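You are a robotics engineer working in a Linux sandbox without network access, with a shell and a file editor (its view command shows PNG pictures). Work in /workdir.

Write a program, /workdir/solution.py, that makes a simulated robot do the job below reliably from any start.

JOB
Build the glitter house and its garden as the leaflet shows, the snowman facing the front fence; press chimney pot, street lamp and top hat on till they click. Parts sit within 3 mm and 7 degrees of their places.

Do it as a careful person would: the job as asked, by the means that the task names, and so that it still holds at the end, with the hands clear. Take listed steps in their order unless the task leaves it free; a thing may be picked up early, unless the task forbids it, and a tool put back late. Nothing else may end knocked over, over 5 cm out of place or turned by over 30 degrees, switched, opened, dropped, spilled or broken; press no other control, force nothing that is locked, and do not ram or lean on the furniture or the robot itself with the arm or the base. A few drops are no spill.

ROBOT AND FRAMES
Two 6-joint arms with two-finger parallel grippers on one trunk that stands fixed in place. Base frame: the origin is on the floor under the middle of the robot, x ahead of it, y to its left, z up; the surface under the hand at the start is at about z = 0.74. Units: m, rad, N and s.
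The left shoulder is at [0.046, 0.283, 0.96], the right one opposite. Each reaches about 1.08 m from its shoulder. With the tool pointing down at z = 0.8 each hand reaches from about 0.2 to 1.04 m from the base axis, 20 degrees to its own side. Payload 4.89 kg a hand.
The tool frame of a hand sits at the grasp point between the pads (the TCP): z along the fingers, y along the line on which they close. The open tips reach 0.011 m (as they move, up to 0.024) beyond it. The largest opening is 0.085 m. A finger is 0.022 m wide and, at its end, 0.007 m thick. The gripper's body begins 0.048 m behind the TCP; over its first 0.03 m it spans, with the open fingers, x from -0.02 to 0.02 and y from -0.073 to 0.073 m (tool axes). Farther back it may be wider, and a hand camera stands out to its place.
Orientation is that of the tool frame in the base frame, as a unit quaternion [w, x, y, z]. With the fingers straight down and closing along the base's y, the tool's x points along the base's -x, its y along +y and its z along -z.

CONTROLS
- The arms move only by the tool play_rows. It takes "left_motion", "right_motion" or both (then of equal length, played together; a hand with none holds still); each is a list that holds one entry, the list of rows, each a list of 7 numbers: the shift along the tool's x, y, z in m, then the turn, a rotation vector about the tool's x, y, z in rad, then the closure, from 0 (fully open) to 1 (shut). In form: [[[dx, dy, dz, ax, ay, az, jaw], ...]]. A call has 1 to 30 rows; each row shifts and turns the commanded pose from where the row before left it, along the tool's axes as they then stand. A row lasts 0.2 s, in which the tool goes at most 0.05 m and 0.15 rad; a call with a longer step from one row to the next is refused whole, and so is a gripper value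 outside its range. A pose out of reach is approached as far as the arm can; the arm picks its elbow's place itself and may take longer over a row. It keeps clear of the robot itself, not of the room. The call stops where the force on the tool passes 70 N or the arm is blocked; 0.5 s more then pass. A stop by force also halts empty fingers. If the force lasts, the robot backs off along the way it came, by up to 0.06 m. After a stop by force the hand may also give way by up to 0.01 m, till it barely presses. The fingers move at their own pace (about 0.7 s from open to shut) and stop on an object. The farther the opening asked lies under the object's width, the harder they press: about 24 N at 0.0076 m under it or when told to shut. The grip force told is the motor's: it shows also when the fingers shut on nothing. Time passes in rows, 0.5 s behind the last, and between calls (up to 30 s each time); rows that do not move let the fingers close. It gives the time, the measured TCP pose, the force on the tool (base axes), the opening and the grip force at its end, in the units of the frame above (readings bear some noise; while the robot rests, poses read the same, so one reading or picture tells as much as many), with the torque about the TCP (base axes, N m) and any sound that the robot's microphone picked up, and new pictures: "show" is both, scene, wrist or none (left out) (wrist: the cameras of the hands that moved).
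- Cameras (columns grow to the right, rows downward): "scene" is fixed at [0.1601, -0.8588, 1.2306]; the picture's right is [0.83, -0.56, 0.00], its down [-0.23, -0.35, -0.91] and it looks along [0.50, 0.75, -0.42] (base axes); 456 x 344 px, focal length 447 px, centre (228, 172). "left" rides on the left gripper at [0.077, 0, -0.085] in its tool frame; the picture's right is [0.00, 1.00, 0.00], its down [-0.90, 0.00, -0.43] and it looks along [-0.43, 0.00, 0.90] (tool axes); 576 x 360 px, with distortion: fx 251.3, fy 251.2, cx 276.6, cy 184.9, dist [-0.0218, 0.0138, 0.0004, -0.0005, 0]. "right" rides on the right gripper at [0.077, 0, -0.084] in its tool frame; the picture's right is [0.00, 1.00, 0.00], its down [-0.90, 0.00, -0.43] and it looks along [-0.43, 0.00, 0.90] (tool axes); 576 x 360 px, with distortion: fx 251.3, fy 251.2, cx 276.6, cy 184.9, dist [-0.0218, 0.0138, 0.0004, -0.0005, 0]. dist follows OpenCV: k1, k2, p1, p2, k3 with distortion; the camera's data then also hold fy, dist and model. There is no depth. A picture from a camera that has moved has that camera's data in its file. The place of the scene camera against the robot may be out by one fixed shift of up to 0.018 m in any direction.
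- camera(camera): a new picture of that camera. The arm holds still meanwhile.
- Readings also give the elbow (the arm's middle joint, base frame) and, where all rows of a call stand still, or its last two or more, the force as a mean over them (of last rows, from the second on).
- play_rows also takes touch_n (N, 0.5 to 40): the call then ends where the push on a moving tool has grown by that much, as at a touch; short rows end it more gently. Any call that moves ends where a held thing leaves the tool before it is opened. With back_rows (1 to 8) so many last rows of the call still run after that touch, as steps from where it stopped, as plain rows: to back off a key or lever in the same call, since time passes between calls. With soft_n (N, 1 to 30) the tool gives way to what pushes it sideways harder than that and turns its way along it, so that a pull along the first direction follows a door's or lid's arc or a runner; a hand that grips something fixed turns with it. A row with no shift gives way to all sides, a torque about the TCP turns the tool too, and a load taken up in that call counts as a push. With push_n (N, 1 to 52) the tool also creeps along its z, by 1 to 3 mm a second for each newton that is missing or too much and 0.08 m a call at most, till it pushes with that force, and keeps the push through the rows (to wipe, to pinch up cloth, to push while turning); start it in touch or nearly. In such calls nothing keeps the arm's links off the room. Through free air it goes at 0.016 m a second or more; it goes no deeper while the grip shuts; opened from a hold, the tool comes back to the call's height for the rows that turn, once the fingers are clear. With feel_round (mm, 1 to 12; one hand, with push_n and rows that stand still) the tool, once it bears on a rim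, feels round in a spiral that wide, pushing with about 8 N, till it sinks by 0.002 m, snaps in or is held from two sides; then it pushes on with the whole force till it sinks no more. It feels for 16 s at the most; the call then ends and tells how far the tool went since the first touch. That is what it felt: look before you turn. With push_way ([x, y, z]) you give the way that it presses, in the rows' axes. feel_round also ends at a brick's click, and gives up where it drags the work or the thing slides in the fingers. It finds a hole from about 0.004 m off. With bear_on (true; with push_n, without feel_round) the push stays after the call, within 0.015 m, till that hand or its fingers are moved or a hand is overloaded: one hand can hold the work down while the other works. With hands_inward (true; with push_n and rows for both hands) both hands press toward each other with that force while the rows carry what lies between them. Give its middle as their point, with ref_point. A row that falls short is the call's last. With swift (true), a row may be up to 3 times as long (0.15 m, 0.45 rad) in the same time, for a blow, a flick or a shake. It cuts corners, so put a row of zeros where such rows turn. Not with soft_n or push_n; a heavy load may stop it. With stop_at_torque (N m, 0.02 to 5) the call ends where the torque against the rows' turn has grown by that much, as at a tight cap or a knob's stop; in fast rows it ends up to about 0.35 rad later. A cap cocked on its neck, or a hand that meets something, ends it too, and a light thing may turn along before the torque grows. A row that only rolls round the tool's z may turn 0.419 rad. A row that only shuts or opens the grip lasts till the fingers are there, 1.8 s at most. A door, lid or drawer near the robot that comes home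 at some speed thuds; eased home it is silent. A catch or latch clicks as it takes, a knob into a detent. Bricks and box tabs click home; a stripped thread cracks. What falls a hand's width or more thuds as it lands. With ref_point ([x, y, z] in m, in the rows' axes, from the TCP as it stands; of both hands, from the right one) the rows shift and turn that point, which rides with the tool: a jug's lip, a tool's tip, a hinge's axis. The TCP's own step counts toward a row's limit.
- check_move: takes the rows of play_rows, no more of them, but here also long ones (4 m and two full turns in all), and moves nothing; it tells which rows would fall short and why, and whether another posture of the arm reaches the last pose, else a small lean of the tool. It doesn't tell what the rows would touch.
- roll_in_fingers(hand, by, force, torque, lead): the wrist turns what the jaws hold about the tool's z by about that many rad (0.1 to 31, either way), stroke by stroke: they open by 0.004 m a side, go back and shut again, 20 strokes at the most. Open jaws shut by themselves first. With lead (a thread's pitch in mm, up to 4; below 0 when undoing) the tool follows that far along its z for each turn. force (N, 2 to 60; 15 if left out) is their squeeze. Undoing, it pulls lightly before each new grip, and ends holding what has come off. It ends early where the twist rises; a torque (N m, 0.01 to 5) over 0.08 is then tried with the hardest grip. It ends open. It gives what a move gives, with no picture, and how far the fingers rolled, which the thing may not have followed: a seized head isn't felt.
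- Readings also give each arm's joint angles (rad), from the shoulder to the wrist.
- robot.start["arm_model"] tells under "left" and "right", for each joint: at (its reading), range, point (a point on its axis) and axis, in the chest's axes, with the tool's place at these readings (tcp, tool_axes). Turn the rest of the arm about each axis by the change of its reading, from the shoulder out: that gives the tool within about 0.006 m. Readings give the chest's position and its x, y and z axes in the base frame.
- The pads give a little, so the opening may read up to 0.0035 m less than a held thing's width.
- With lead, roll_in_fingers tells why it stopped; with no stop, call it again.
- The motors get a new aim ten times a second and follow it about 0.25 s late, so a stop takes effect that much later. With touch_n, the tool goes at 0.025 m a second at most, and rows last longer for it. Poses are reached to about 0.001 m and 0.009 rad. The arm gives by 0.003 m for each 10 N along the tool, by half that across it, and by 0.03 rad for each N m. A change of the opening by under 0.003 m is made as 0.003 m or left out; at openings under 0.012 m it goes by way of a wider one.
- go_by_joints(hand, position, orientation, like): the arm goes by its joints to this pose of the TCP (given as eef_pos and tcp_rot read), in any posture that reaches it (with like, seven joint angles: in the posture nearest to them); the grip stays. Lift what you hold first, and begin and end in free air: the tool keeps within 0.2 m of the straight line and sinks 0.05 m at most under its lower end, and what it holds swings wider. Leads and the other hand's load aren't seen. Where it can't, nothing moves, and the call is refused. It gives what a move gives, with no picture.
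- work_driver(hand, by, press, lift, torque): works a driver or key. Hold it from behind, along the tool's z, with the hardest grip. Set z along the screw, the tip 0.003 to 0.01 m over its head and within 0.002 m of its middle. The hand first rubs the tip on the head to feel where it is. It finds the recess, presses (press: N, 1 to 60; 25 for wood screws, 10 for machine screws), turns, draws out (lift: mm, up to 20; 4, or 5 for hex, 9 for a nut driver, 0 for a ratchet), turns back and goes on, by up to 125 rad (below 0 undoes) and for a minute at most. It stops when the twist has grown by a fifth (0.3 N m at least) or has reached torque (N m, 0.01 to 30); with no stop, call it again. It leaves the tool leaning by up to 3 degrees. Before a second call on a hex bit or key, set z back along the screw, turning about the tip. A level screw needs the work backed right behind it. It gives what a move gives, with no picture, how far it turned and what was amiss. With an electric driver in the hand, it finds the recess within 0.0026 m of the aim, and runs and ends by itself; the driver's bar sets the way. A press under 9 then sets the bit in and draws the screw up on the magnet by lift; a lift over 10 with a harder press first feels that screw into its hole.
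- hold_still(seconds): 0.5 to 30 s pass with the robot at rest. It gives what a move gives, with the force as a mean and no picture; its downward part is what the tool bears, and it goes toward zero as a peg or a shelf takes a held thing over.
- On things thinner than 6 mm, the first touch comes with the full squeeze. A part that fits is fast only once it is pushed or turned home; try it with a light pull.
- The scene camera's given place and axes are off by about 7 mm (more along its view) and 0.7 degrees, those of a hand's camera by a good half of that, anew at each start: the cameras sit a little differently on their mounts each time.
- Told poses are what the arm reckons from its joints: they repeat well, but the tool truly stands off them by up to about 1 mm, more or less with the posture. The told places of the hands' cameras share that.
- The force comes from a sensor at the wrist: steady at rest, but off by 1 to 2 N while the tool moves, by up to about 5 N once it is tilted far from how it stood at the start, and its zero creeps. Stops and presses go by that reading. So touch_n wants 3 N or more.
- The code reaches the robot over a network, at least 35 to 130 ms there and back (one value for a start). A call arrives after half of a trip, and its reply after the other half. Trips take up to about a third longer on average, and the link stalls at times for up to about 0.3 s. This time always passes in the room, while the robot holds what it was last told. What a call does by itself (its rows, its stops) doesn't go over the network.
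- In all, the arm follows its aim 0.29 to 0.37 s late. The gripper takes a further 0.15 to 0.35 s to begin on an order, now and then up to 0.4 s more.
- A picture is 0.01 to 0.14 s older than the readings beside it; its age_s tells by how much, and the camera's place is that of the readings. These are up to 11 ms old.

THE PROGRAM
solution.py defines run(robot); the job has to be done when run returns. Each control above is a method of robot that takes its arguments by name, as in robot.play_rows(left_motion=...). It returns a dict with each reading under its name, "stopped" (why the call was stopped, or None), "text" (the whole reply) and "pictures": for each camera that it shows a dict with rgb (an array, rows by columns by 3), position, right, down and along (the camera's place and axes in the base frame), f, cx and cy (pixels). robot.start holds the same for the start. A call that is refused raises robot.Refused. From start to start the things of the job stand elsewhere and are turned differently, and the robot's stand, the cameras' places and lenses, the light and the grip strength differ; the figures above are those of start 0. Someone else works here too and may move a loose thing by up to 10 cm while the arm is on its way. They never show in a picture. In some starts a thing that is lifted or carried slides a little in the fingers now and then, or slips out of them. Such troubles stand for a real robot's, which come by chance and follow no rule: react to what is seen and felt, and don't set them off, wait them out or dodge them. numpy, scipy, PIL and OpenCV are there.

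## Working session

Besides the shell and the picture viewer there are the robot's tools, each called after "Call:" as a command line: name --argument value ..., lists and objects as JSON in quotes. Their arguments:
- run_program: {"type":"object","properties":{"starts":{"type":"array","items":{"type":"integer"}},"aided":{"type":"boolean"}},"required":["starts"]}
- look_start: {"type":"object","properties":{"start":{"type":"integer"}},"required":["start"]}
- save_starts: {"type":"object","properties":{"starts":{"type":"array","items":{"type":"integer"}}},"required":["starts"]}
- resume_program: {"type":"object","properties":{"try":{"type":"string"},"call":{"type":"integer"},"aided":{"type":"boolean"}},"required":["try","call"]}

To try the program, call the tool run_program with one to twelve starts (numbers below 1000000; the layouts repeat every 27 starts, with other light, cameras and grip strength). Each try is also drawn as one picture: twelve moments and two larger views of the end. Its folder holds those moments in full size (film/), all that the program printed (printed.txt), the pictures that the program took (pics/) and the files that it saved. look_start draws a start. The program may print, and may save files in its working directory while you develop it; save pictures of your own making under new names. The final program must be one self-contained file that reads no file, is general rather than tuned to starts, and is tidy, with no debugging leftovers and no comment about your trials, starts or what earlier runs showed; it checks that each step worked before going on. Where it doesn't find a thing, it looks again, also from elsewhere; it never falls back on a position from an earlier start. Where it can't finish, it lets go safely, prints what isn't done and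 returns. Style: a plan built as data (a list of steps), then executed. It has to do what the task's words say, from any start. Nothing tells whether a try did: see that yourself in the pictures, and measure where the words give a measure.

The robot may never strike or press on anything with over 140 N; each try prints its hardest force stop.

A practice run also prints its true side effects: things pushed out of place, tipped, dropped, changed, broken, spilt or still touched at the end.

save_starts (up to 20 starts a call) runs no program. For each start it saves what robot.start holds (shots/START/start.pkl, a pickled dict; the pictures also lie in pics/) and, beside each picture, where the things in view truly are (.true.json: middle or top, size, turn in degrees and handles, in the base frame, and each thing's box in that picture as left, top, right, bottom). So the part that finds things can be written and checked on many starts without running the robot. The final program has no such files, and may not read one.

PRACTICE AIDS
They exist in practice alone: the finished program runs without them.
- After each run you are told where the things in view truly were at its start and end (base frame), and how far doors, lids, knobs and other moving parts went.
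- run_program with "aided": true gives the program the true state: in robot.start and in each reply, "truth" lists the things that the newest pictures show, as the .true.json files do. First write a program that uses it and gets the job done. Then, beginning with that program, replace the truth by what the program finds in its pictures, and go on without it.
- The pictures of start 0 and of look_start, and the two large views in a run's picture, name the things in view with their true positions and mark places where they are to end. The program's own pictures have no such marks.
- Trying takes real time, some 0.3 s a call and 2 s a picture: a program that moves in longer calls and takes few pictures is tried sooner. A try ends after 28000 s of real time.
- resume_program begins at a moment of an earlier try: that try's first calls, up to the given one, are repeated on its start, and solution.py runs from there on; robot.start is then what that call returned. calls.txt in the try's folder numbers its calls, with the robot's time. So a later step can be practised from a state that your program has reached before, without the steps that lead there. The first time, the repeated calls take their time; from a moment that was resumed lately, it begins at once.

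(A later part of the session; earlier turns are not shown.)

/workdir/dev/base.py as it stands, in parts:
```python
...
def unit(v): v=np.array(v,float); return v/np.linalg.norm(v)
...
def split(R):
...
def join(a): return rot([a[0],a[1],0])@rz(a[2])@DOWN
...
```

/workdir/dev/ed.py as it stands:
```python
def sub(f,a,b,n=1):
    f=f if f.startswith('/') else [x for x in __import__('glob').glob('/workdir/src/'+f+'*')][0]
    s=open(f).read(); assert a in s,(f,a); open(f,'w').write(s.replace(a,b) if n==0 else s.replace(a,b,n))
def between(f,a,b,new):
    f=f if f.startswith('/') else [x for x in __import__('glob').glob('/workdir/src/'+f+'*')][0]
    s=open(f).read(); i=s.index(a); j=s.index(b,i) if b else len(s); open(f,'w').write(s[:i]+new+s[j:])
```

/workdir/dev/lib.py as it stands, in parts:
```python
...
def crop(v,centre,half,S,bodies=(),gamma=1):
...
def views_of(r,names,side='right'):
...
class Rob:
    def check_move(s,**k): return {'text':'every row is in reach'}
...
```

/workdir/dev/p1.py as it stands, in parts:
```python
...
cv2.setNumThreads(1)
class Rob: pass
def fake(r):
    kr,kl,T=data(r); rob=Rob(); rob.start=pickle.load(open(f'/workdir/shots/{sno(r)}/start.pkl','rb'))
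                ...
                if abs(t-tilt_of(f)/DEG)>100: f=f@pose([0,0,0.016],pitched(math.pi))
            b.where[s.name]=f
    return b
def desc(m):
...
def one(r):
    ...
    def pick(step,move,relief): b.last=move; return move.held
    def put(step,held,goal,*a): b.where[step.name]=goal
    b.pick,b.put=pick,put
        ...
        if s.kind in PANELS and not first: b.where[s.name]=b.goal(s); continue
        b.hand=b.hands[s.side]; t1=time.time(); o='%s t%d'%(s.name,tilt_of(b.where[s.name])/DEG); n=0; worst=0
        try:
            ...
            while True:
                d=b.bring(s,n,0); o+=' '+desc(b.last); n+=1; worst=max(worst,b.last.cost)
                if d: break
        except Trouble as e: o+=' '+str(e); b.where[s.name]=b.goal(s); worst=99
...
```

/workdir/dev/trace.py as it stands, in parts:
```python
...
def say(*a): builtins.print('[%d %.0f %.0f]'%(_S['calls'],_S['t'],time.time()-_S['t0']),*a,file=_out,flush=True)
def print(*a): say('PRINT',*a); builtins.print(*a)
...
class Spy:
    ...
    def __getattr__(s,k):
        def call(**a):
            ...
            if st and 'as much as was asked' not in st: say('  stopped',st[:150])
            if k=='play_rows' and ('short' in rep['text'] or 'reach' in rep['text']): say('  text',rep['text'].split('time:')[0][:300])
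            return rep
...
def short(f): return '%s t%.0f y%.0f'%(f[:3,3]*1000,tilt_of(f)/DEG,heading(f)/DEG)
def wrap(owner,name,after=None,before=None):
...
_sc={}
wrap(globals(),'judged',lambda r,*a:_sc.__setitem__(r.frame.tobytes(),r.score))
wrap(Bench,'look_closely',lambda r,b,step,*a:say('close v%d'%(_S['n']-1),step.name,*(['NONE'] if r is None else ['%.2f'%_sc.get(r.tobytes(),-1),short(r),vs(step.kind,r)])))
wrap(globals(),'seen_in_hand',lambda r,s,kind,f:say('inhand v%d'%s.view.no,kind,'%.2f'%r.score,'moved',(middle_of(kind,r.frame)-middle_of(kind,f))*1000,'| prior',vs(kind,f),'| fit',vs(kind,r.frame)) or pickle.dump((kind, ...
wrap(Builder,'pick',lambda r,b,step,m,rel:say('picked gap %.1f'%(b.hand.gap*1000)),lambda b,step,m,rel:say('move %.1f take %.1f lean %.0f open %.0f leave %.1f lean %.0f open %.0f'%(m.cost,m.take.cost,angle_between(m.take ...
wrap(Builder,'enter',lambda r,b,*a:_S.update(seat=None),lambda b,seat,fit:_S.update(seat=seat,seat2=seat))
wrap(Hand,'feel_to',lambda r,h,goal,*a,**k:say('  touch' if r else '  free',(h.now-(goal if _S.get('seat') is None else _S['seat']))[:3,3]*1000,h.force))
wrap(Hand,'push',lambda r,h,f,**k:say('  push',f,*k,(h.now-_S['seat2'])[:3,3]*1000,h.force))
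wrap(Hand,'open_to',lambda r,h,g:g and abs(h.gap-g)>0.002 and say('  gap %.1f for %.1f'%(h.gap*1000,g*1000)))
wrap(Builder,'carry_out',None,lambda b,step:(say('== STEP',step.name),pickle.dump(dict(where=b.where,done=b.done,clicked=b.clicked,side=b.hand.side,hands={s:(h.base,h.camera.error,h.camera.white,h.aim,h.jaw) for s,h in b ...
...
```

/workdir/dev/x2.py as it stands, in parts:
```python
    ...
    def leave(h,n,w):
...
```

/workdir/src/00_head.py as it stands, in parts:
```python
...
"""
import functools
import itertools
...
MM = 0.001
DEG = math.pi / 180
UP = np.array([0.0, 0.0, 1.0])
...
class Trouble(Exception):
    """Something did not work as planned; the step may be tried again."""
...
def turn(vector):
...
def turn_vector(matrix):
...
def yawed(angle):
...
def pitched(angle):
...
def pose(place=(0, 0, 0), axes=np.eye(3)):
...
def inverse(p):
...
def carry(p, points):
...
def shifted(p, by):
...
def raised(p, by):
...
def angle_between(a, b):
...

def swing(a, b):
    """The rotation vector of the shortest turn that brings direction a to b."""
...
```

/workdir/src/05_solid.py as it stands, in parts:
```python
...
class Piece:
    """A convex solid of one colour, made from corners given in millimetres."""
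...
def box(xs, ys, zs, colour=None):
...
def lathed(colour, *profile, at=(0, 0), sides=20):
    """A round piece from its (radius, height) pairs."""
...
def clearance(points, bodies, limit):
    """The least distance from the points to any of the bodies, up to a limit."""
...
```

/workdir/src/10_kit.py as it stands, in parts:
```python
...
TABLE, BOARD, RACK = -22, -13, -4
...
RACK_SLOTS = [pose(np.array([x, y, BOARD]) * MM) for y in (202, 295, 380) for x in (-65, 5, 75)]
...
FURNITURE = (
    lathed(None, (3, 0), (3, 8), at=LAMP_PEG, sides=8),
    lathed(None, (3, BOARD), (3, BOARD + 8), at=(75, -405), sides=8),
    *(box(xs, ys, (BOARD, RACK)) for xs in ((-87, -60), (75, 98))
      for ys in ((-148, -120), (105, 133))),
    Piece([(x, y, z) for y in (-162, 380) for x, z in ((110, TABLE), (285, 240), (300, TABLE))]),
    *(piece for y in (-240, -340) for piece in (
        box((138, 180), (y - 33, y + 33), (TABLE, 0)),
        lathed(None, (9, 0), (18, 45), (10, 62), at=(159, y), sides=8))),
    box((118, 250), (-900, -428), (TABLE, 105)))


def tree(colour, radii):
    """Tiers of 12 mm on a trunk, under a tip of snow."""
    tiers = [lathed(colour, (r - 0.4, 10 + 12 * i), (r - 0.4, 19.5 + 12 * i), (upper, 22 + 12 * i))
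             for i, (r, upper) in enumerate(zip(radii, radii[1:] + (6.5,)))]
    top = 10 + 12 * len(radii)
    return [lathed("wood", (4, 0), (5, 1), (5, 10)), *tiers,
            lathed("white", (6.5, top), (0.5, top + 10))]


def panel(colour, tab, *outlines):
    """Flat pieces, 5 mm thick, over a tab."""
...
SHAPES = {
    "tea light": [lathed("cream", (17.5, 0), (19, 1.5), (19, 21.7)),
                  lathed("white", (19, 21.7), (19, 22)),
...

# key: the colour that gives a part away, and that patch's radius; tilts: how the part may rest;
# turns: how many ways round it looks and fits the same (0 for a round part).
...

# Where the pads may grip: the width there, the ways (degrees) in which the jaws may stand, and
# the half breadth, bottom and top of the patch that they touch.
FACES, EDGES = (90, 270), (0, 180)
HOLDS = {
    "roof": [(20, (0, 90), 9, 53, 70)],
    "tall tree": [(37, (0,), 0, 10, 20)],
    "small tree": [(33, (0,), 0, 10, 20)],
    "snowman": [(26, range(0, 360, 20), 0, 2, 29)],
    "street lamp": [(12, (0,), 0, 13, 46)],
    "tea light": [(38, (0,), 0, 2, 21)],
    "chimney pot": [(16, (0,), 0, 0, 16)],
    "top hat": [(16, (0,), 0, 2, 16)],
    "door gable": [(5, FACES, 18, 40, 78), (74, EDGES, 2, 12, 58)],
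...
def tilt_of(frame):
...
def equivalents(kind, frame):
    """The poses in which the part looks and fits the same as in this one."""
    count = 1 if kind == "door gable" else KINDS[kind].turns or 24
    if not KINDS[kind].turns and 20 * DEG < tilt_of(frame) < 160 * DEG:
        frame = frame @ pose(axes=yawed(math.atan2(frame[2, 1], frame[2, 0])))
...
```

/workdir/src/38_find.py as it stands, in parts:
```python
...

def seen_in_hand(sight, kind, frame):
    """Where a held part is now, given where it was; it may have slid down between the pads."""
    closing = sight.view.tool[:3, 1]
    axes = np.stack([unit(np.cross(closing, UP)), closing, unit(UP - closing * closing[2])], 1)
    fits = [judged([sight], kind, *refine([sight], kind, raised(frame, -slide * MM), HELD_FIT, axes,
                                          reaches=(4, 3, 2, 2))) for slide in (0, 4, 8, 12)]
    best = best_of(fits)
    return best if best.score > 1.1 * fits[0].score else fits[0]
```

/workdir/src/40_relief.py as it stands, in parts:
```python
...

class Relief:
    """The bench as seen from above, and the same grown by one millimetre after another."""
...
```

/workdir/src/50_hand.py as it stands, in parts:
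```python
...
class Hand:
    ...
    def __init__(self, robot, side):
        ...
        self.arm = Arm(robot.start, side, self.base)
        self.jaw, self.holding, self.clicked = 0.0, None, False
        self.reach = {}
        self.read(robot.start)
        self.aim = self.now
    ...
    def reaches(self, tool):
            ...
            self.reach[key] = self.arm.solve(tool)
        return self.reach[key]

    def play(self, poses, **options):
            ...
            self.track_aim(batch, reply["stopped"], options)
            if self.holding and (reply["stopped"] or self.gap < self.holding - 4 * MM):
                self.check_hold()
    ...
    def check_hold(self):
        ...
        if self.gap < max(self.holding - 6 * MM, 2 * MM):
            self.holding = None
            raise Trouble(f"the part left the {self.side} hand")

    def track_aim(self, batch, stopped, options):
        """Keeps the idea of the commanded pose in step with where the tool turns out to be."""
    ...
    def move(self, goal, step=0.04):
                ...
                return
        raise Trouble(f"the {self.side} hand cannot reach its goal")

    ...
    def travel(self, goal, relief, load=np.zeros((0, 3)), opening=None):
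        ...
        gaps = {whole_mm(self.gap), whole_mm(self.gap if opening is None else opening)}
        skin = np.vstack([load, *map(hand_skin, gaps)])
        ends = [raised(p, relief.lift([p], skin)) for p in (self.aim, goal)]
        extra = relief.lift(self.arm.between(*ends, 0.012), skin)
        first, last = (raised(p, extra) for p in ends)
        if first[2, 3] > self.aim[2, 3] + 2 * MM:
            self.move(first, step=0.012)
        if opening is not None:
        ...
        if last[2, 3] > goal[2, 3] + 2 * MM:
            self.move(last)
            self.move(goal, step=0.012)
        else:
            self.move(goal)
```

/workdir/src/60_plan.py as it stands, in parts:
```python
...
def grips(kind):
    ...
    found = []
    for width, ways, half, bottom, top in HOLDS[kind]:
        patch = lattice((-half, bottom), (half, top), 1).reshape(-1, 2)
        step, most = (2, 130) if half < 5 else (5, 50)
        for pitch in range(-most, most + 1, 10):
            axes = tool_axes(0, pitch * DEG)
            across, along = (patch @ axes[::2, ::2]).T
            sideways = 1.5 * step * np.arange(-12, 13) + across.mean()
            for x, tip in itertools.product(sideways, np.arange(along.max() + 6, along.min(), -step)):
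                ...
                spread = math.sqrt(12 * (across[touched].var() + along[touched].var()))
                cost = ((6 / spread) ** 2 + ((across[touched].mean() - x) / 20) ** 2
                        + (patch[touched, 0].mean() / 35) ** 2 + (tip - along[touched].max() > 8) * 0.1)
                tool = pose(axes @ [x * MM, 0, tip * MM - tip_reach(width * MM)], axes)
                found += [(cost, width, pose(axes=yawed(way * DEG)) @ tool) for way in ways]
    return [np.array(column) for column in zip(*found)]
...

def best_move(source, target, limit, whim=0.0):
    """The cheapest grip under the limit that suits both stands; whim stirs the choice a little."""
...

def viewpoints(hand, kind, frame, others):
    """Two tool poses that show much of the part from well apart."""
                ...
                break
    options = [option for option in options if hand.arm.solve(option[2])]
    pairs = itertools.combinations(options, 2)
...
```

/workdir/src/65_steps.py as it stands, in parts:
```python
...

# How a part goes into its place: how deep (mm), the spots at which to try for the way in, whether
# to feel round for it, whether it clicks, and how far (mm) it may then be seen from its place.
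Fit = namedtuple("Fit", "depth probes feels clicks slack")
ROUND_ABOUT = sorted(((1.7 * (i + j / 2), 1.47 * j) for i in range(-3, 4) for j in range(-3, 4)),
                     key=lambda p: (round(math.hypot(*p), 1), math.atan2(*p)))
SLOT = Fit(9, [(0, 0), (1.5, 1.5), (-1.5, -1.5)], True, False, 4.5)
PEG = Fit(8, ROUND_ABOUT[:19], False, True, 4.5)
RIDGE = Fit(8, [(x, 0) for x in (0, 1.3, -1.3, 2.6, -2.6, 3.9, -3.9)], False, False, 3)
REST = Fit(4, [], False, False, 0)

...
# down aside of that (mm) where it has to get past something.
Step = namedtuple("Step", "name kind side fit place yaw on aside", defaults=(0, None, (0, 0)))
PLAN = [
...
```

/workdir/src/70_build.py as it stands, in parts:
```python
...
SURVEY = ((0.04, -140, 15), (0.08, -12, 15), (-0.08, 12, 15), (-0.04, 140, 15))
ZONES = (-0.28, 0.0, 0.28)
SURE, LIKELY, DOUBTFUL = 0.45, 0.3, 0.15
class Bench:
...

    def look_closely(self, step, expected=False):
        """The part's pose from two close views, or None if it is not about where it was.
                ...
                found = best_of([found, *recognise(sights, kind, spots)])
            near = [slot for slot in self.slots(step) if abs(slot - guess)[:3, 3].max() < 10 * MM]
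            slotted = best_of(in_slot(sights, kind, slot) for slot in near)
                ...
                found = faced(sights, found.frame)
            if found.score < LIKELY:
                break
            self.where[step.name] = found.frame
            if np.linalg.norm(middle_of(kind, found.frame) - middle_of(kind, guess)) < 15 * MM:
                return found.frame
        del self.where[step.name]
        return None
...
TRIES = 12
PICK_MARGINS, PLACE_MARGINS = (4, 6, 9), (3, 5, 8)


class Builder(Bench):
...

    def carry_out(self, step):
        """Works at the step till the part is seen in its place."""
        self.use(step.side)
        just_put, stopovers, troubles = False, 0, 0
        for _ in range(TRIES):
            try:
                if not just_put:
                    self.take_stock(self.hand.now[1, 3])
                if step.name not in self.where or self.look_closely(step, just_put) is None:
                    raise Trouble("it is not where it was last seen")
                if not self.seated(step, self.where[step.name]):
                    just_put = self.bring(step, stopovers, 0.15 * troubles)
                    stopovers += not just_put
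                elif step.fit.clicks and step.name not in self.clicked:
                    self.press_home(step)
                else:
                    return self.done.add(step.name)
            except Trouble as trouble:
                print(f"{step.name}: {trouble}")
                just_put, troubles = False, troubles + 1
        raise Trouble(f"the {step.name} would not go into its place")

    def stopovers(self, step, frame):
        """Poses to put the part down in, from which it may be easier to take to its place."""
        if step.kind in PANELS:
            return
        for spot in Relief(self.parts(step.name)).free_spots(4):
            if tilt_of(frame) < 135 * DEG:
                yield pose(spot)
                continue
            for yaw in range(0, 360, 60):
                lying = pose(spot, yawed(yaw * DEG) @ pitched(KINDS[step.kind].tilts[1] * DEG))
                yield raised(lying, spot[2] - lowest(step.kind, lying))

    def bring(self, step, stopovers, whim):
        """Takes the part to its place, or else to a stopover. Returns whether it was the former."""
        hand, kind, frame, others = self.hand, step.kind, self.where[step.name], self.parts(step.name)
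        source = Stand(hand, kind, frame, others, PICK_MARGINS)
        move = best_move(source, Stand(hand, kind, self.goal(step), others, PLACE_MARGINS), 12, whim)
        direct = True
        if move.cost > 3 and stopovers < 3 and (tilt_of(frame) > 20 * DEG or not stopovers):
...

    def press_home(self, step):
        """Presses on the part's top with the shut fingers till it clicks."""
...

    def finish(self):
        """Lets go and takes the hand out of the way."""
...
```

```bash
cd /workdir; cp -r src /tmp/src_017; mkdir -p bak; cp -r src bak/src_017; cd dev; python3 - <<'E'
from ed import *
# ---- kit
sub('10_kit','''        box((138, 180), (y - 33, y + 33), (TABLE, 0)),''','''        box((138, 180), (y - 35, y + 35), (TABLE, 2)),''')
sub('10_kit','''    box((118, 250), (-900, -428), (TABLE, 105)))''','''    Piece([(x, y, z) for x, y in ((127, -442), (123, -517), (238, -524), (242, -448))
           for z in (TABLE, 17)]),
    box((126, 240), (-508, -455), (17, 96)),
    box((128, 250), (-900, -565), (TABLE, 105)))''')
between('10_kit','# key: the colour','# Where the pads may grip','''# key, radius: the colour that gives a part away, and the size of that patch; tilts: how the part
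# may rest (upright, lying, otherwise); turns: how many ways round it looks and fits the same (0 for
# a round part); squeeze: how far under its width the jaws are told to close.
Kind = namedtuple("Kind", "key radius tilts turns squeeze")
KINDS = {
    "roof": Kind("red", 35, (0, 90), 2, 10),
    "tall tree": Kind("purple", 16, (0, 106, 35, 65), 0, 7),
    "small tree": Kind("green", 14, (0, 108, 38, 65), 0, 7),
    "snowman": Kind("blue", 10, (0, 90), 1, 7),
    "street lamp": Kind("yellow", 8, (0, 89), 0, 12),
    "tea light": Kind("amber", 4, (0, 90), 0, 3.6),
    "chimney pot": Kind("clay", 8, (0, 90, 180), 0, 11),
    "top hat": Kind("black", 9, (0, 105, 180), 0, 11),
    "door gable": Kind("pink", 30, (0, 90, 30, 60), 2, 7),
    "back gable": Kind("pink", 30, (0, 90, 30, 60), 2, 7),
    "side wall": Kind("mint", 24, (0, 90, 30, 60), 2, 7),
    "gate": Kind("red", 18, (0, 90, 30, 60), 2, 7),
    "fence": Kind("white", 18, (0, 90, 30, 60), 2, 7),
}

''')
sub('10_kit','''# Where the pads may grip: the width there, the ways (degrees) in which the jaws may stand, and
# the half breadth, bottom and top of the patch that they touch.''','''# Where the pads may grip, best first: the width there, the ways (degrees) in which the jaws may
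# stand, and the half breadth, bottom and top of the patch that they touch.''')
sub('10_kit','''[(20, (0, 90), 9, 53, 70)]''','''[(20, (90,), 9, 53, 70), (20, (0,), 9, 53, 70)]''')
sub('10_kit','''    count = 1 if kind == "door gable" else KINDS[kind].turns or 24
''','''    count = 1 if "gable" in kind and tilt_of(frame) < 20 * DEG else KINDS[kind].turns or 24
''')
sub('00_head','''def swing(a, b):''','''def apart(a, b):
    """The distance and the angle between two poses."""
    change = inverse(a) @ b
    return np.linalg.norm(change[:3, 3]), math.acos(np.clip((np.trace(change) - 2) / 2, -1, 1))


def swing(a, b):''')
# ---- find
between('38_find','def seen_in_hand',None,'''def seen_in_hand(sight, kind, frame):
    """Where a held part is now, given where it was; it may have slid between the pads."""
    closing, fingerway = sight.view.tool[:3, 1:3].T
    axes = np.stack([unit(np.cross(closing, UP)), closing, unit(UP - closing * closing[2])], 1)
    ways = [-UP, fingerway] if angle_between(-UP, fingerway) > 15 * DEG else [-UP]
    slides = [0 * UP] + [way * length * MM for way in ways for length in (4, 8, 12)]
    fits = [judged([sight], kind, *refine([sight], kind, shifted(frame, slide), HELD_FIT, axes,
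                                          reaches=(4, 3, 2, 2))) for slide in slides]
    best = best_of(fits)
    return best if best.score > 1.15 * fits[0].score else fits[0]

''')
# ---- hand
sub('50_hand','''        self.jaw, self.holding, self.clicked = 0.0, None, False
        self.reach = {}
''','''        self.jaw, self.holding, self.clicked = 0.0, False, False
        self.reach, self.barred = {}, []
''')
sub('50_hand','''        return self.reach[key]
''','''        near = (apart(tool, barred) for barred in self.barred)
        return self.reach[key] and not any(way < 0.05 and angle < 0.35 for way, angle in near)

    def confirms(self, tool):
        """Asks the robot whether the arm keeps clear of its body there, with some room to spare."""
        spare = shifted(tool, 15 * MM * unit((self.base - tool)[:3, 3]))
        poses = [*self.arm.between(self.aim, raised(spare, 0.08), 0.25, 0.6), spare]
        if "fall short" in self.robot.check_move(**self.motion(poses))["text"]:
            self.barred.append(tool)
            return False
        return True
''')
between('50_hand','''            if self.holding and (reply''','''    def track_aim''','''            if self.holding and (reply["stopped"] or not self.pinches()):
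                self.check_hold()
            if reply["stopped"]:
                return reply["stopped"]
        return None

    def pinches(self):
        """Whether something keeps the fingers from closing as far as they were told."""
        return self.gap > (1 - self.jaw) * FULL_GAP + 1.4 * MM

    def check_hold(self):
        self.read(self.robot.play_rows(**self.motion([self.aim] * 2)))
        if not self.pinches():
            self.holding = False
            raise Trouble(f"the part left the {self.side} hand")

''')
sub('50_hand','''        raise Trouble(f"the {self.side} hand cannot reach its goal")''','''        self.barred.append(goal)
        raise Trouble(f"the {self.side} hand cannot reach its goal")''')
sub('50_hand','''        self.holding = None
        self.jaw''','''        self.holding = False
        self.jaw''')
sub('50_hand','''        skin = np.vstack([load, *map(hand_skin, gaps)])
''','''        sagging = load - 10 * MM * UP @ goal[:3, :3]
        skin = np.vstack([load, sagging, *map(hand_skin, gaps)])
''')
sub('50_hand','''            self.move(last)
            self.move(goal, step=0.012)
        else:
            self.move(goal)
''','''            self.move(last, pace)
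            self.move(goal, step=0.012)
        else:
            self.move(goal, pace)
''')
sub('50_hand','''        first, last = (raised(p, extra) for p in ends)
''','''        first, last = (raised(p, extra) for p in ends)
        pace = 0.03 if self.holding else 0.04
''')
# ---- plan
sub('60_plan','''    for width, ways, half, bottom, top in HOLDS[kind]:
''','''    for rank, (width, ways, half, bottom, top) in enumerate(HOLDS[kind]):
''')
sub('60_plan','''                cost = ((6 / spread) ** 2 +''','''                cost = (0.3 * rank + (6 / spread) ** 2 +''')
sub('60_plan','''def best_move(source, target, limit, whim=0.0):''','''def cheapest_move(source, target, limit, whim):''')
sub('60_plan','''def viewpoints(''','''def best_move(source, target, limit, whim):
    """The cheapest move under the limit whose ends the robot confirms to be in reach."""
    while True:
        move = cheapest_move(source, target, limit, whim)
        if not move.take or all(source.hand.confirms(end.tool) for end in (move.take, move.leave)):
            return move
        source.berths, target.berths = {}, {}


def viewpoints(''')
sub('60_plan','''if hand.arm.solve(option[2])]''','''if hand.reaches(option[2])]''')
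# ---- steps
sub('65_steps','''RIDGE = Fit(8, [(x, 0) for x in (0, 1.3, -1.3, 2.6, -2.6, 3.9, -3.9)], False, False, 3)''',
'''RIDGE = Fit(8, [(x, 0, spin) for spin, xs in ((0, (0, 0.9, -0.9, 1.8, -1.8)), (1, (0, 1, -1)),
                                              (-1, (0, 1, -1)), (0, (2.8, -2.8))) for x in xs],
            False, False, 3)''')
sub('65_steps','''ROUND_ABOUT = sorted(((1.7 * (i + j / 2), 1.47 * j) for''','''ROUND_ABOUT = sorted(((1.7 * (i + j / 2), 1.47 * j, 0) for''')
sub('65_steps','''math.atan2(*p)))''','''math.atan2(*p[:2])))''')
sub('65_steps','''[(0, 0), (1.5, 1.5), (-1.5, -1.5)]''','''[(0, 0, 0), (1.5, 1.5, 0), (-1.5, -1.5, 0)]''')
sub('65_steps','''REST = Fit(4, [], False, False, 0)''','''REST = Fit(4, [(0, 0, 0)], False, False, 0)''')
sub('65_steps','''the spots at which to try for the way in, whether
# to feel round for it, whether it clicks, and how far (mm) it may then be seen from its place.''','''the shifts (mm) and turns (degrees) at which to try
# for the way in, whether to feel round for it, whether it clicks, and how far (mm) from its place
# it may then be seen.''')
# ---- build
between('70_build','''    def carry_out(self, step):''','''    def press_home''','''    def carry_out(self, step):
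        """Works at the step till the part is seen in its place."""
        self.use(step.side)
        just_put, detours, troubles = False, 0, 0
        for _ in range(TRIES):
            try:
                if not just_put:
                    self.take_stock(self.hand.now[1, 3])
                if step.name not in self.where or self.look_closely(step, just_put) is None:
                    raise Trouble("it is not where it was last seen")
                if not self.seated(step, self.where[step.name]):
                    just_put = self.advance(step, 1.5 * detours, 0.15 * troubles)
                    detours += not just_put
                elif step.fit.clicks and step.name not in self.clicked:
                    self.press_home(step)
                else:
                    return self.done.add(step.name)
            except Trouble as trouble:
                print(f"{step.name}: {trouble}")
                self.let_go()
                just_put, troubles = False, troubles + 1
        raise Trouble(f"the {step.name} would not go into its place")

    def advance(self, step, reluctance, whim):
        """Takes the part to its place if it can, and says so. Else it takes it to a stopover,
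        or a neighbour out of its way."""
        place = Stop(0, self.goal(step), step.fit, step.aside)
        here = middle_of(step.kind, self.where[step.name])
        reached = self.bring(step, [place, *self.stopovers(step, here, reluctance)], whim)
        if reached:
            return reached is place
        distances = {other: np.linalg.norm(middle_of(other.kind, self.where[other.name]) - here)
                     for other in PLAN if other.name in self.where.keys() - self.done - {step.name}}
        for other in sorted(distances, key=distances.get):
            if distances[other] < 0.11 and self.look_closely(other) is not None:
                if self.bring(other, self.stopovers(other, here, 0), whim):
                    return False
        raise Trouble("there is no room to take it")

    def stopovers(self, step, away_from, reluctance):
        """Free places to put the part down in, with a guess at the cost of going on from there."""
        kind, others, stops = step.kind, self.parts(step.name), []
        for spot in Relief(others).free_spots(3):
            attitudes = [] if kind in PANELS else [(1.5, np.eye(3))]
            attitudes += [(3.5, yawed(yaw * DEG) @ pitched(KINDS[kind].tilts[1] * DEG))
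                          for yaw in range(0, 360, 60)]
            attitudes += [(7, self.where[step.name][:3, :3])] * (kind not in PANELS)
            for cost, axes in attitudes:
                frame = pose(spot - axes @ MIDDLES[kind], axes)
                frame = raised(frame, spot[2] + 2.5 * MM - lowest(kind, frame))
                stops.append(Stop(cost + reluctance, frame, REST))
        if kind in PANELS:
            stops += [Stop(1.5 + reluctance, slot, SLOT) for slot in RACK_SLOTS
                      if clearance(carry(slot, part_skin(kind)), others, 0.01) > 5 * MM]
        return sorted((stop for stop in stops if np.linalg.norm(stop.frame[:3, 3] - away_from) > 0.05),
                      key=lambda stop: stop.cost)

    def bring(self, step, stops, whim):
        """Takes the part to the stop that costs least in all, and returns that stop, if any."""
        hand, kind, others = self.hand, step.kind, self.parts(step.name)
        source = Stand(hand, kind, self.where[step.name], others, PICK_MARGINS)
        limit, move, chosen = MOST_COST + stops[-1].cost if stops else 0, NO_MOVE, None
        for stop in stops:
            if limit - stop.cost > 1:
                target = Stand(hand, kind, stop.frame, others, PLACE_MARGINS)
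                other = best_move(source, target, min(limit - stop.cost, MOST_COST), whim)
                if other.take:
                    limit, move, chosen = other.cost + stop.cost - 0.2, other, stop
        if chosen:
            held = self.pick(step, move, source.relief)
            origin = move.take.tool @ move.held
            del self.where[step.name]
            try:
                self.put(step, held, chosen._replace(frame=move.leave.tool @ move.held), move.leave)
            except Trouble:
                slotted = kind in PANELS and lowest(kind, origin) < -7 * MM and tilt_of(origin) < 0.1
                if hand.holding:
                    self.put(step, held, Stop(0, origin, SLOT if slotted else REST), move.take)
                raise
        return chosen

    def pick(self, step, move, relief):
        """Grips the part. Returns its pose in the tool frame."""
        hand, take = self.hand, move.take.tool
        top = carry(self.where[step.name], CORNERS[step.kind])[:, 2].max()
        rise = top + 15 * MM - carry(take, hand_skin(whole_mm(move.take.opening)))[:, 2].min()
        hand.travel(raised(take, rise), relief, opening=move.take.opening)
        if self.contradicts([hand.view()], step.name):
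            raise Trouble("it has been moved")
        if hand.feel_to(take, 4 * MM) and hand.now[2, 3] > take[2, 3] + 3 * MM:
            raise Trouble("the fingers met something on their way down")
        hand.open_to(move.width - KINDS[step.kind].squeeze * MM)
        miss, width = inverse(hand.now) @ take, hand.gap
        try:
            if not hand.pinches() or abs(width - move.width) > 3 * MM:
                raise Trouble(f"the fingers closed to {whole_mm(width)} mm")
            hand.holding = True
            hand.lift_off()
        except Trouble:
            hand.open_to(move.take.opening)
            raise
        return pose(miss[:3, 3] * [1, 0, 1], turn(turn_vector(miss[:3, :3]) * [0, 1, 0])) @ move.held

    def put(self, step, held, stop, berth):
        """Carries the held part to the stop, fits it there and lets go."""
        hand = self.hand
        over = shifted(stop.frame, np.array([*stop.aside, stop.fit.depth + HOVER]) * MM)
        hand.travel(over @ inverse(held), Relief(self.parts()), carry(held, part_skin(step.kind)))
        held = self.regauged(step.kind, held)
        hand.clicked = False
        self.enter(held, stop)
        if stop.fit.clicks:
            for force in (8, 13, 18):
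                if not hand.clicked:
                    hand.push(force)
            if hand.clicked:
                self.clicked.add(step.name)
        self.where[step.name] = raised(stop.frame, -2.5 * MM * (stop.fit is REST and stop.cost > 0))
        hand.open_to(berth.opening)

    def regauged(self, kind, held):
        """The held part's pose in the tool frame, corrected where the camera shows that it has
        shifted sideways or turned. How far it has slid down is left for the touch to tell."""
        hand = self.hand
        believed = hand.now @ held
        seen = seen_in_hand(self.sights([hand.view()])[0], kind, believed)
        shift = middle_of(kind, seen.frame) - middle_of(kind, believed)
        lean = angle_between(seen.frame[:3, 2], believed[:3, 2])
        if seen.score > SURE and (np.linalg.norm(shift[:2]) > 2.2 * MM or lean > 4 * DEG):
            return inverse(hand.now) @ raised(seen.frame, -shift[2])
        return held

    def enter(self, held, stop):
        """Lowers the held part till it is in its slot or over its peg.

        It is in when it stands well under the rim. The rim counts as high as the highest touch,
        since a part that has slid down in the fingers meets everything early.
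        """
        hand, fit = self.hand, stop.fit

        def tool(probe, above):
            x, y, spin = probe
            frame = shifted(stop.frame, np.array([x, y, above]) * MM)
            return frame @ pose(axes=yawed(spin * DEG)) @ inverse(held)

        def height():
            return ((hand.now - tool((0, 0, 0), 0))[2, 3]) / MM

        rim, start, probes, misses = fit.depth, fit.depth + HOVER, list(fit.probes), {}
        if any(stop.aside):
            if hand.feel_to(tool((*stop.aside, 0), fit.depth + 4)):
                rim = height()
            start = rim + 4
            hand.move(tool((*stop.aside, 0), start), step=3 * MM)
        while probes:
            probe = probes.pop(0)
            hand.move(tool(probe, start), step=3 * MM)
            hand.feel_to(tool(probe, -12))
            rim = max(rim, height())
            if fit.feels and height() > max(1.5, rim - 7):
                hand.push(8)
            if fit.feels and height() > rim - 4.5:
                hand.push(10, feel_round=3)
            if fit is REST or height() <= rim - 4.5:
                return
            probes[:0] = [earlier for earlier in misses if misses[earlier] <= rim - 4.5]
            misses = {p: at for p, at in {**misses, probe: height()}.items() if at > rim - 4.5}
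            start = rim + (4 if rim > fit.depth + 12 else fit.depth + 3)
            hand.move(raised(hand.aim, (start - height()) * MM), step=4 * MM)
        raise Trouble("it found no way in")

''')
between('70_build','''    def finish(self):''',None,'''    def let_go(self):
        """Sets down whatever the hand still holds, right where it is."""
        hand = self.hand
        with contextlib.suppress(Trouble):
            if hand.holding:
                hand.feel_to(raised(hand.aim, -0.3), 3 * MM)
                hand.open_to(hand.gap + 10 * MM)

    def disturbed(self):
        """The steps whose parts no longer look as if they were in their places."""
        self.use("right")
        views = self.look_over(0, INSPECTION, 0.27)
        for step in PLAN:
            sights, frame = self.sights(views, step.name), self.where[step.name]
            if likeness(sights, step.kind, frame)[1][0] > 0.25:
                found = self.refit(sights, step, settled(sights, step.kind, frame))
                if found.score < DOUBTFUL or (found.score > LIKELY and not self.seated(step, found.frame)):
                    yield step

    def finish(self):
        """Lets go and takes the hand out of the way."""
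        self.let_go()
        self.hand.travel(self.hand.parking(), Relief(self.parts()))


def run(robot):
    builder = Builder(robot)
    try:
        builder.find_plate()
        for step in PLAN:
            builder.carry_out(step)
        for step in list(builder.disturbed()):
            builder.done.remove(step.name)
            builder.carry_out(step)
    except (Trouble, robot.Refused) as trouble:
        print(f"Stopped: {trouble}")
    with contextlib.suppress(Trouble, robot.Refused):
        builder.finish()
    missing = [step.name for step in PLAN if step.name not in builder.done]
    print("Not done: " + ", ".join(missing) if missing else "The house and its garden are built.")
''')
sub('00_head','import functools','import contextlib\nimport functools')
sub('70_build','''PICK_MARGINS, PLACE_MARGINS = (4, 6, 9), (3, 5, 8)
''','''MOST_COST = 14
HOVER = 20
PICK_MARGINS, PLACE_MARGINS = (3, 4, 6, 9), (3, 5, 8)

# Somewhere to take a part to, with a guess at what it will cost to go on from there.
Stop = namedtuple("Stop", "cost frame fit aside", defaults=((0, 0),))
''')
sub('70_build','''ZONES = (''','''INSPECTION = ((0, -130, 20), (-0.05, -70, 25), (0, 0, 25), (0.05, 70, 25), (0, 130, 20))
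ZONES = (''')
between('70_build','''            near = [slot for slot in self.slots(step)''','''            if found.score < LIKELY:
                break''','''            found = self.refit(sights, step, found)
''')
sub('70_build','''    def look_closely(''','''    def refit(self, sights, step, found):
        """Takes a flat part to stand in a slot where it is near one, and finds the snowman's nose."""
        if step.kind == "snowman":
            return faced(sights, found.frame)
        middle = middle_of(step.kind, found.frame)
        near = [slot for slot in self.slots(step)
                if np.linalg.norm(middle_of(step.kind, slot) - middle) < 12 * MM]
        slotted = best_of(in_slot(sights, step.kind, slot) for slot in near)
        return slotted if slotted.score > 0.75 * found.score else found

    def look_closely(''')
sub('65_steps','''Step = namedtuple''','''Step = namedtuple''')
# hashable steps
sub('65_steps','ROUND_ABOUT[:19]','tuple(ROUND_ABOUT[:19])')
sub('65_steps','[(0, 0, 0), (1.5, 1.5, 0), (-1.5, -1.5, 0)]','((0, 0, 0), (1.5, 1.5, 0), (-1.5, -1.5, 0))')
sub('65_steps','[(0, 0, 0)]','((0, 0, 0),)')
between('65_steps','RIDGE = ','REST = ','''TO_AND_FRO = ((0, 0, 0), *((side * x, 0, spin) for x, spin in (
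    (0.9, 0), (1.8, 0), (0.5, 0.9), (0.5, -0.9), (1.4, 0.9), (1.4, -0.9), (2.8, 0)) for side in (1, -1)))
RIDGE = Fit(8, TO_AND_FRO, False, False, 3)
''')
T='/workdir/dev/trace.py'
sub(T,"lambda b,seat,fit:_S.update(seat=seat,seat2=seat))","lambda b,held,stop:_S.update(seat=stop.frame@inverse(held),seat2=stop.frame@inverse(held)))")
sub(T,"wrap(Hand,'open_to',lambda r,h,g:g and abs(h.gap-g)>0.002 and say('  gap %.1f for %.1f'%(h.gap*1000,g*1000)))","wrap(Hand,'confirms',lambda r,h,t:r or say('  BARRED',short(t),_S['rep']['text'][:150]))\nwrap(Builder,'refit',lambda r,b,s,step,f:len(s)>2 and say('inspect',step.name,'%.2f'%r.score,b.seated(step,r.frame),short(r.frame)))")
sub(T,"say('picked gap %.1f'%(b.hand.gap*1000))","say('picked gap %.1f f %.0f'%(b.hand.gap*1000,_S['rep'][b.hand.side+'_gripper_force']))")
sub(T,"rep['text'].split('time:')[0][:300]","[l[:200] for l in rep['text'].split('\\n') if 'short' in l]")
sub(T,"lambda r,h,goal,*a,**k:say('  touch' if r else '  free',","lambda r,h,goal,*a,**k:(r or _S.get('seat') is not None) and say('  touch' if r else '  free',")
sub('/workdir/dev/p1.py',"class Rob: pass\n","")
sub('/workdir/dev/p1.py',"def put(step,held,goal,*a): b.where[step.name]=goal","def put(step,held,stop,*a): b.where[step.name]=raised(stop.frame,-0.0025*(stop.cost>0)); b.moved=step.name\n    b.look_closely=lambda st:b.where[st.name]")
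sub('/workdir/dev/p1.py',"d=b.bring(s,n,0); o+=' '+desc(b.last);","d=b.advance(s,1.5*n,0); o+=' '+desc(b.last)+('' if b.moved==s.name else b.moved)+'t%d'%(tilt_of(b.where[b.moved])/DEG);")
sub('/workdir/dev/p1.py',"                if d: break","                if d or n>5: break")
sub('/workdir/dev/p1.py',"        b.hand=b.hands[s.side];","        b.done={p.name for p in PLAN[:PLAN.index(s)]}; b.hand=b.hands[s.side];")
E
time ./py p1.py 2>&1 | cut -c1-600
```

```text
0 42s tea light t0 0.8(0.1/l0/o18>0.1/l0/o16)t0 5s | right wall t0 0.3(0.1/l0/o18>0.1/l0/o16)t0 1s | left wall t0 0.3(0.1/l0/o18>0.1/l0/o16)t0 0s | door gable t0 0.3(0.1/l0/o18>0.2/l0/o16)t0 1s | back gable t0 0.3(0.1/l0/o18>0.2/l0/o16)t0 1s | roof t0 0.4(0.1/l0/o18>0.2/l0/o16)t0 1s | chimney pot t0 2.0(1.1/l19/o6>0.2/l19/o16)t0 8s | tall tree t60 1.1(0.2/l0/o18>0.5/l59/o16)t0 1.0(0.1/l0/o18>0.2/l0/o16)t0 7s | back tree t0 1.0(0.1/l0/o18>0.1/l0/o16)t0 4s | left tree t0 1.0(0.1/l0/o18>0.1/l0/o16)t0 3s | street lamp t82 1.4(0.2/l22/o12>0.7/l59/o16)t0 1s | snowman t0 0.4(0.1/l0/o17>0.1/l0/o15)t0 
1 24s left tree t108 2.1(0.6/l58/o12>0.4/l50/o16)t0 1s
2 24s top hat t101 3.4(0.5/l51/o18>0.4/l50/o16)t0 1s
3 24s chimney pot t179 1.4(0.4/l50/o18>0.5/l40/o10)t90 1.2(0.2/l30/o18>0.6/l59/o16)t0 4s | street lamp t100 1.6(0.4/l40/o18>0.7/l59/o16)t0 1s
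4 23s street lamp t88 2.4(0.6/l28/o8>0.7/l59/o16)t0 1s | top hat t105 there is no room to take it 2s
8 21s left tree t108 0.6(0.2/l1/o18>0.1/l1/o16)t108 2.0(0.5/l57/o18>0.4/l50/o16)t0 2s
9 21s street lamp t85 3.4(1.1/l25/o6>0.7/l59/o16)t0 1s | top hat t102 4.3(1.4/l52/o8>0.4/l50/o16)t0 1s
11 24s chimney pot t91 there is no room to take it 3s | street lamp t88 there is no room to take it 2s
12 17s back tree t108 2.9(1.4/l58/o6>0.4/l50/o16)t0 1s | left tree t108 2.0(0.5/l58/o18>0.4/l50/o16)t0 1s
16 22s street lamp t89 0.4(0.1/l10/o18>0.1/l10/o16)t89 1.1(0.2/l28/o18>0.7/l59/o16)t0 2s
20 23s street lamp t98 3.8(1.5/l41/o18>0.7/l59/o16)t0 1s | top hat t179 there is no room to take it 1s
22 20s left tree t107 2.0(0.5/l57/o18>0.4/l50/o16)t0 2s | street lamp t89 3.4(1.2/l39/o6>0.6/l50/o16)t0 1s | top hat t105 there is no room to take it 2s
real	2m31.270s
user	4m36.770s
sys	0m3.330s
```

```bash
cd /workdir/dev; grep -c "def advance" ../src/70_build.py
cat > /tmp/a.py <<'E'
from p1 import *
r='/workdir/runs/013_start11/'; b=fake(r); b.hand=b.hands['right']
for n in ('tea light','roof'): b.where.pop(n)
ims=[]
for name in ('chimney pot','street lamp'):
    f=b.where[name]; print(name,short(f),f[:3,2].round(2),lowest(name,f))
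    R=Relief(b.parts()); x,y=map_cells(middle_of(name,f)); h=R.heights[x-50:x+50,y-50:y+50][::-1,::-1]
    ims.append(cv2.resize(cv2.applyColorMap(np.clip((h+0.025)/0.06*255,0,255).astype(np.uint8),cv2.COLORMAP_TURBO),None,fx=4,fy=4,interpolation=0))
    for margins in ((3,4,6,9),(1,2)):
        S=Stand(b.hand,name,f,b.parts(name),margins); c,w,t=grips(name)
        res=[(c[i]+S.berth(i).cost,c[i],i) for i in range(len(c)) if np.isfinite(S.least_costs[i]) and grips_cleanly(name,i)]
        print(margins,sorted(res)[:3])
    vs=views_of(r,[os.path.basename(p)[:-4] for p in sorted(glob.glob(r+'close*.pkl'))]); m=middle_of(name,f)
    v=min([v for v in vs if v.shows(v.project(m),40)],key=lambda v:np.linalg.norm(v.eye[:3,3]-m)/(v.eye[2,3]-m[2]))
    ims.append(crop(v,m,50,4,[(SHAPES[name],f,(0,255,0)),(FURNITURE[-7:],pose())]))
cv2.imwrite('/tmp/a.png',np.hstack(ims))
E
./py /tmp/a.py
```

```text
1
chimney pot [ 101.8 -450.5  -15.9] t92 y75 [ 0.13 -0.99 -0.03] -0.024628293629780574
(3, 4, 6, 9) [(np.float64(inf), np.float64(0.12499999999999997), 123), (np.float64(inf), np.float64(0.12499999999999997), 124), (np.float64(inf), np.float64(0.12499999999999997), 125)]
(1, 2) [(np.float64(inf), np.float64(0.12499999999999997), 123), (np.float64(inf), np.float64(0.12499999999999997), 124), (np.float64(inf), np.float64(0.12499999999999997), 125)]
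street lamp [ 118.3 -288.5  -13.6] t89 y-113 [ 0.16 -0.99  0.02] -0.022001088081346355
(3, 4, 6, 9) [(np.float64(inf), np.float64(0.049708784395028544), 1893), (np.float64(inf), np.float64(0.0626086956521739), 758), (np.float64(inf), np.float64(0.0626086956521739), 759)]
(1, 2) [(np.float64(inf), np.float64(0.049708784395028544), 1893), (np.float64(inf), np.float64(0.0626086956521739), 758), (np.float64(inf), np.float64(0.0626086956521739), 759)]
```

View /tmp/a.png

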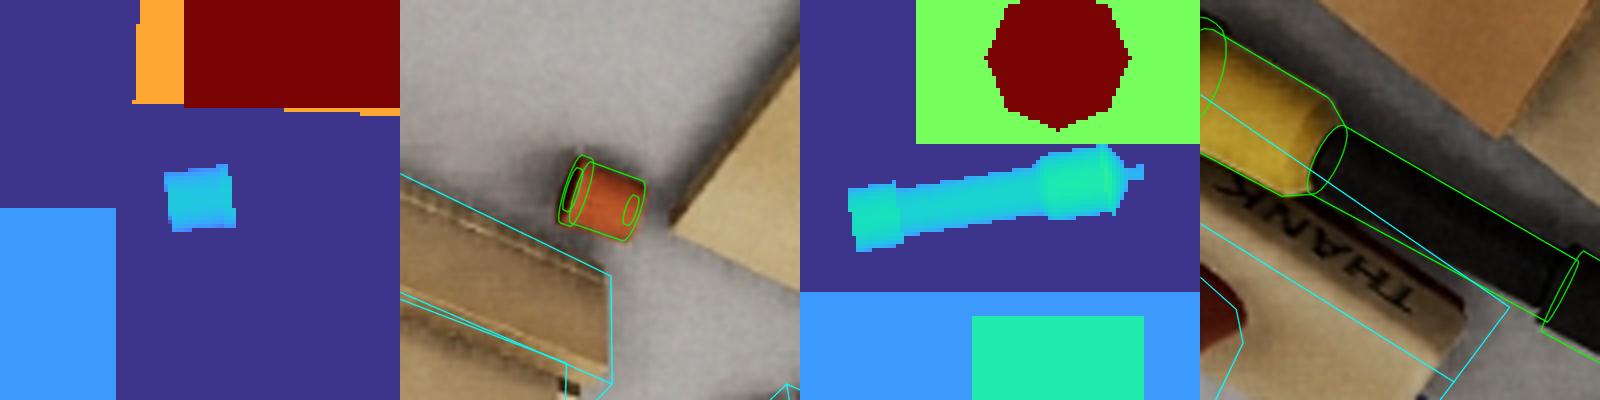

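```bash
cd /workdir/dev; python3 - <<'E'
from ed import *
between('10_kit','def tree(','def panel(','''def tree(colour, radii):
    """Tiers of 12 mm on a trunk, under a tip of snow."""
    tiers = [lathed(colour, (r - 0.4, z), (r - 0.4, z + 9.5), (upper, z + 12))
             for z, r, upper in zip(itertools.count(8.8, 12), radii, radii[1:] + (6.5,))]
    top = 8.8 + 12 * len(radii)
    return [lathed("wood", (4, 0), (5, 1), (5, 8.8)), *tiers,
            lathed("white", (6.5, top), (0.5, top + 11))]


''')
sub('10_kit','FACES, EDGES = (90, 270), (0, 180)','FACES, EDGES, ENDS = (90, 270), (0, 180), (90, -90)')
sub('10_kit','''[(37, (0,), 0, 10, 20)]''','''[(37, (0,), 0, 9, 19)]''')
sub('10_kit','''[(33, (0,), 0, 10, 20)]''','''[(33, (0,), 0, 9, 19)]''')
sub('10_kit','''[(12, (0,), 0, 13, 46)]''','''[(12, (0,), 0, 13, 46), (16, (0,), 0, 0, 12), (74, ENDS, 2, -2, 2)]''')
sub('10_kit','''[(16, (0,), 0, 0, 16)]''','''[(15, (0,), 0, 0, 16), (16, ENDS, 4, -4, 4)]''')
sub('10_kit','''[(16, (0,), 0, 2, 16)]''','''[(16, (0,), 0, 2, 16), (16, ENDS, 4, -4, 4)]''')
sub('10_kit','''# stand, and the half breadth, bottom and top of the patch that they touch.''','''# stand, and the half breadth, bottom and top of the patch that they touch. By its ends, a round
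# part is gripped along its axis.''')
sub('60_plan','''        step, most = (2, 130) if half < 5 else (5, 50)
''','''        step, most = (2, 130) if half < 5 else (5, 50)
        stances = [pose(axes=yawed(way * DEG)) for way in ways]
        if ways is ENDS:
            most, stances = 0, [pose(MIDDLES[kind], turn([way * DEG, 0, 0])) for way in ways]
''')
sub('60_plan','''pose(axes=yawed(way * DEG)) @ tool) for way in ways]''','''stance @ tool) for stance in stances]''')
sub('40_relief','''class Relief:''','''def afloat(kind, frame):
    """The pose, raised where it would have the part slightly sunk into the bench."""
    points = carry(frame, CORNERS[kind])
    sunk = np.max(bare_heights()[tuple(map_cells(points).T)] - points[:, 2])
    return raised(frame, sunk) if 0 < sunk < 3.5 * MM else frame


class Relief:''')
sub('70_build','''            self.where[step.name] = found.frame
            if np.linalg.norm(middle_of(kind, found.frame) - middle_of(kind, guess)) < 15 * MM:
                return found.frame
''','''            self.where[step.name] = afloat(kind, found.frame)
            if np.linalg.norm(middle_of(kind, found.frame) - middle_of(kind, guess)) < 15 * MM:
                return self.where[step.name]
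''')
sub('/workdir/dev/p1.py',"b.where[s.name]=f\n    return b","b.where[s.name]=afloat(s.kind,f)\n    return b")
sub('/workdir/dev/trace.py',"'%.2f'%_sc.get(r.tobytes(),-1)","'%.2f'%_sc.get(r[:3,:3].tobytes()+r[:2,3].tobytes(),-1)")
sub('/workdir/dev/trace.py',"_sc.__setitem__(r.frame.tobytes(),r.score)","_sc.__setitem__(r.frame[:3,:3].tobytes()+r.frame[:2,3].tobytes(),r.score)")
E
time ./py p1.py 9 11 2>&1 | cut -c1-1000 | tr '|' '\n' | grep -v "wall\|gable\|fence\|gate"
```

```text
9 38s tea light t0 0.8(0.1/l0/o18>0.1/l0/o16)t0 6s 
 roof t0 0.4(0.1/l0/o18>0.2/l0/o16)t0 1s 
 chimney pot t0 0.5(0.1/l0/o18>0.1/l0/o16)t0 2s 
 tall tree t0 1.5(0.3/l0/o8>0.5/l0/o6)t0 5s 
 back tree t0 1.3(0.1/l0/o18>0.5/l0/o6)t0 5s 
 left tree t0 1.3(0.1/l0/o18>0.5/l0/o10)t0 6s 
 street lamp t85 1.7(0.5/l25/o8>0.7/l59/o16)t0 2s 
 snowman t0 0.4(0.1/l0/o17>0.1/l0/o15)t0 4s 
 top hat t102 2.6(0.6/l62/o18>0.4/l39/o16)t0 1s 
11 37s chimney pot t91 1.9(1.0/l15/o6>0.2/l0/o16)t90 1.2(0.2/l30/o18>0.6/l59/o16)t0 5s 
 left tree t0 1.7(0.5/l0/o6>0.5/l0/o10)t0 5s 
 street lamp t88 4.3(1.3/l17/o6>0.2/l8/o16)t89 1.1(0.2/l28/o18>0.7/l59/o16)t0 6s
real	0m38.566s
user	1m13.877s
sys	0m1.198s
```

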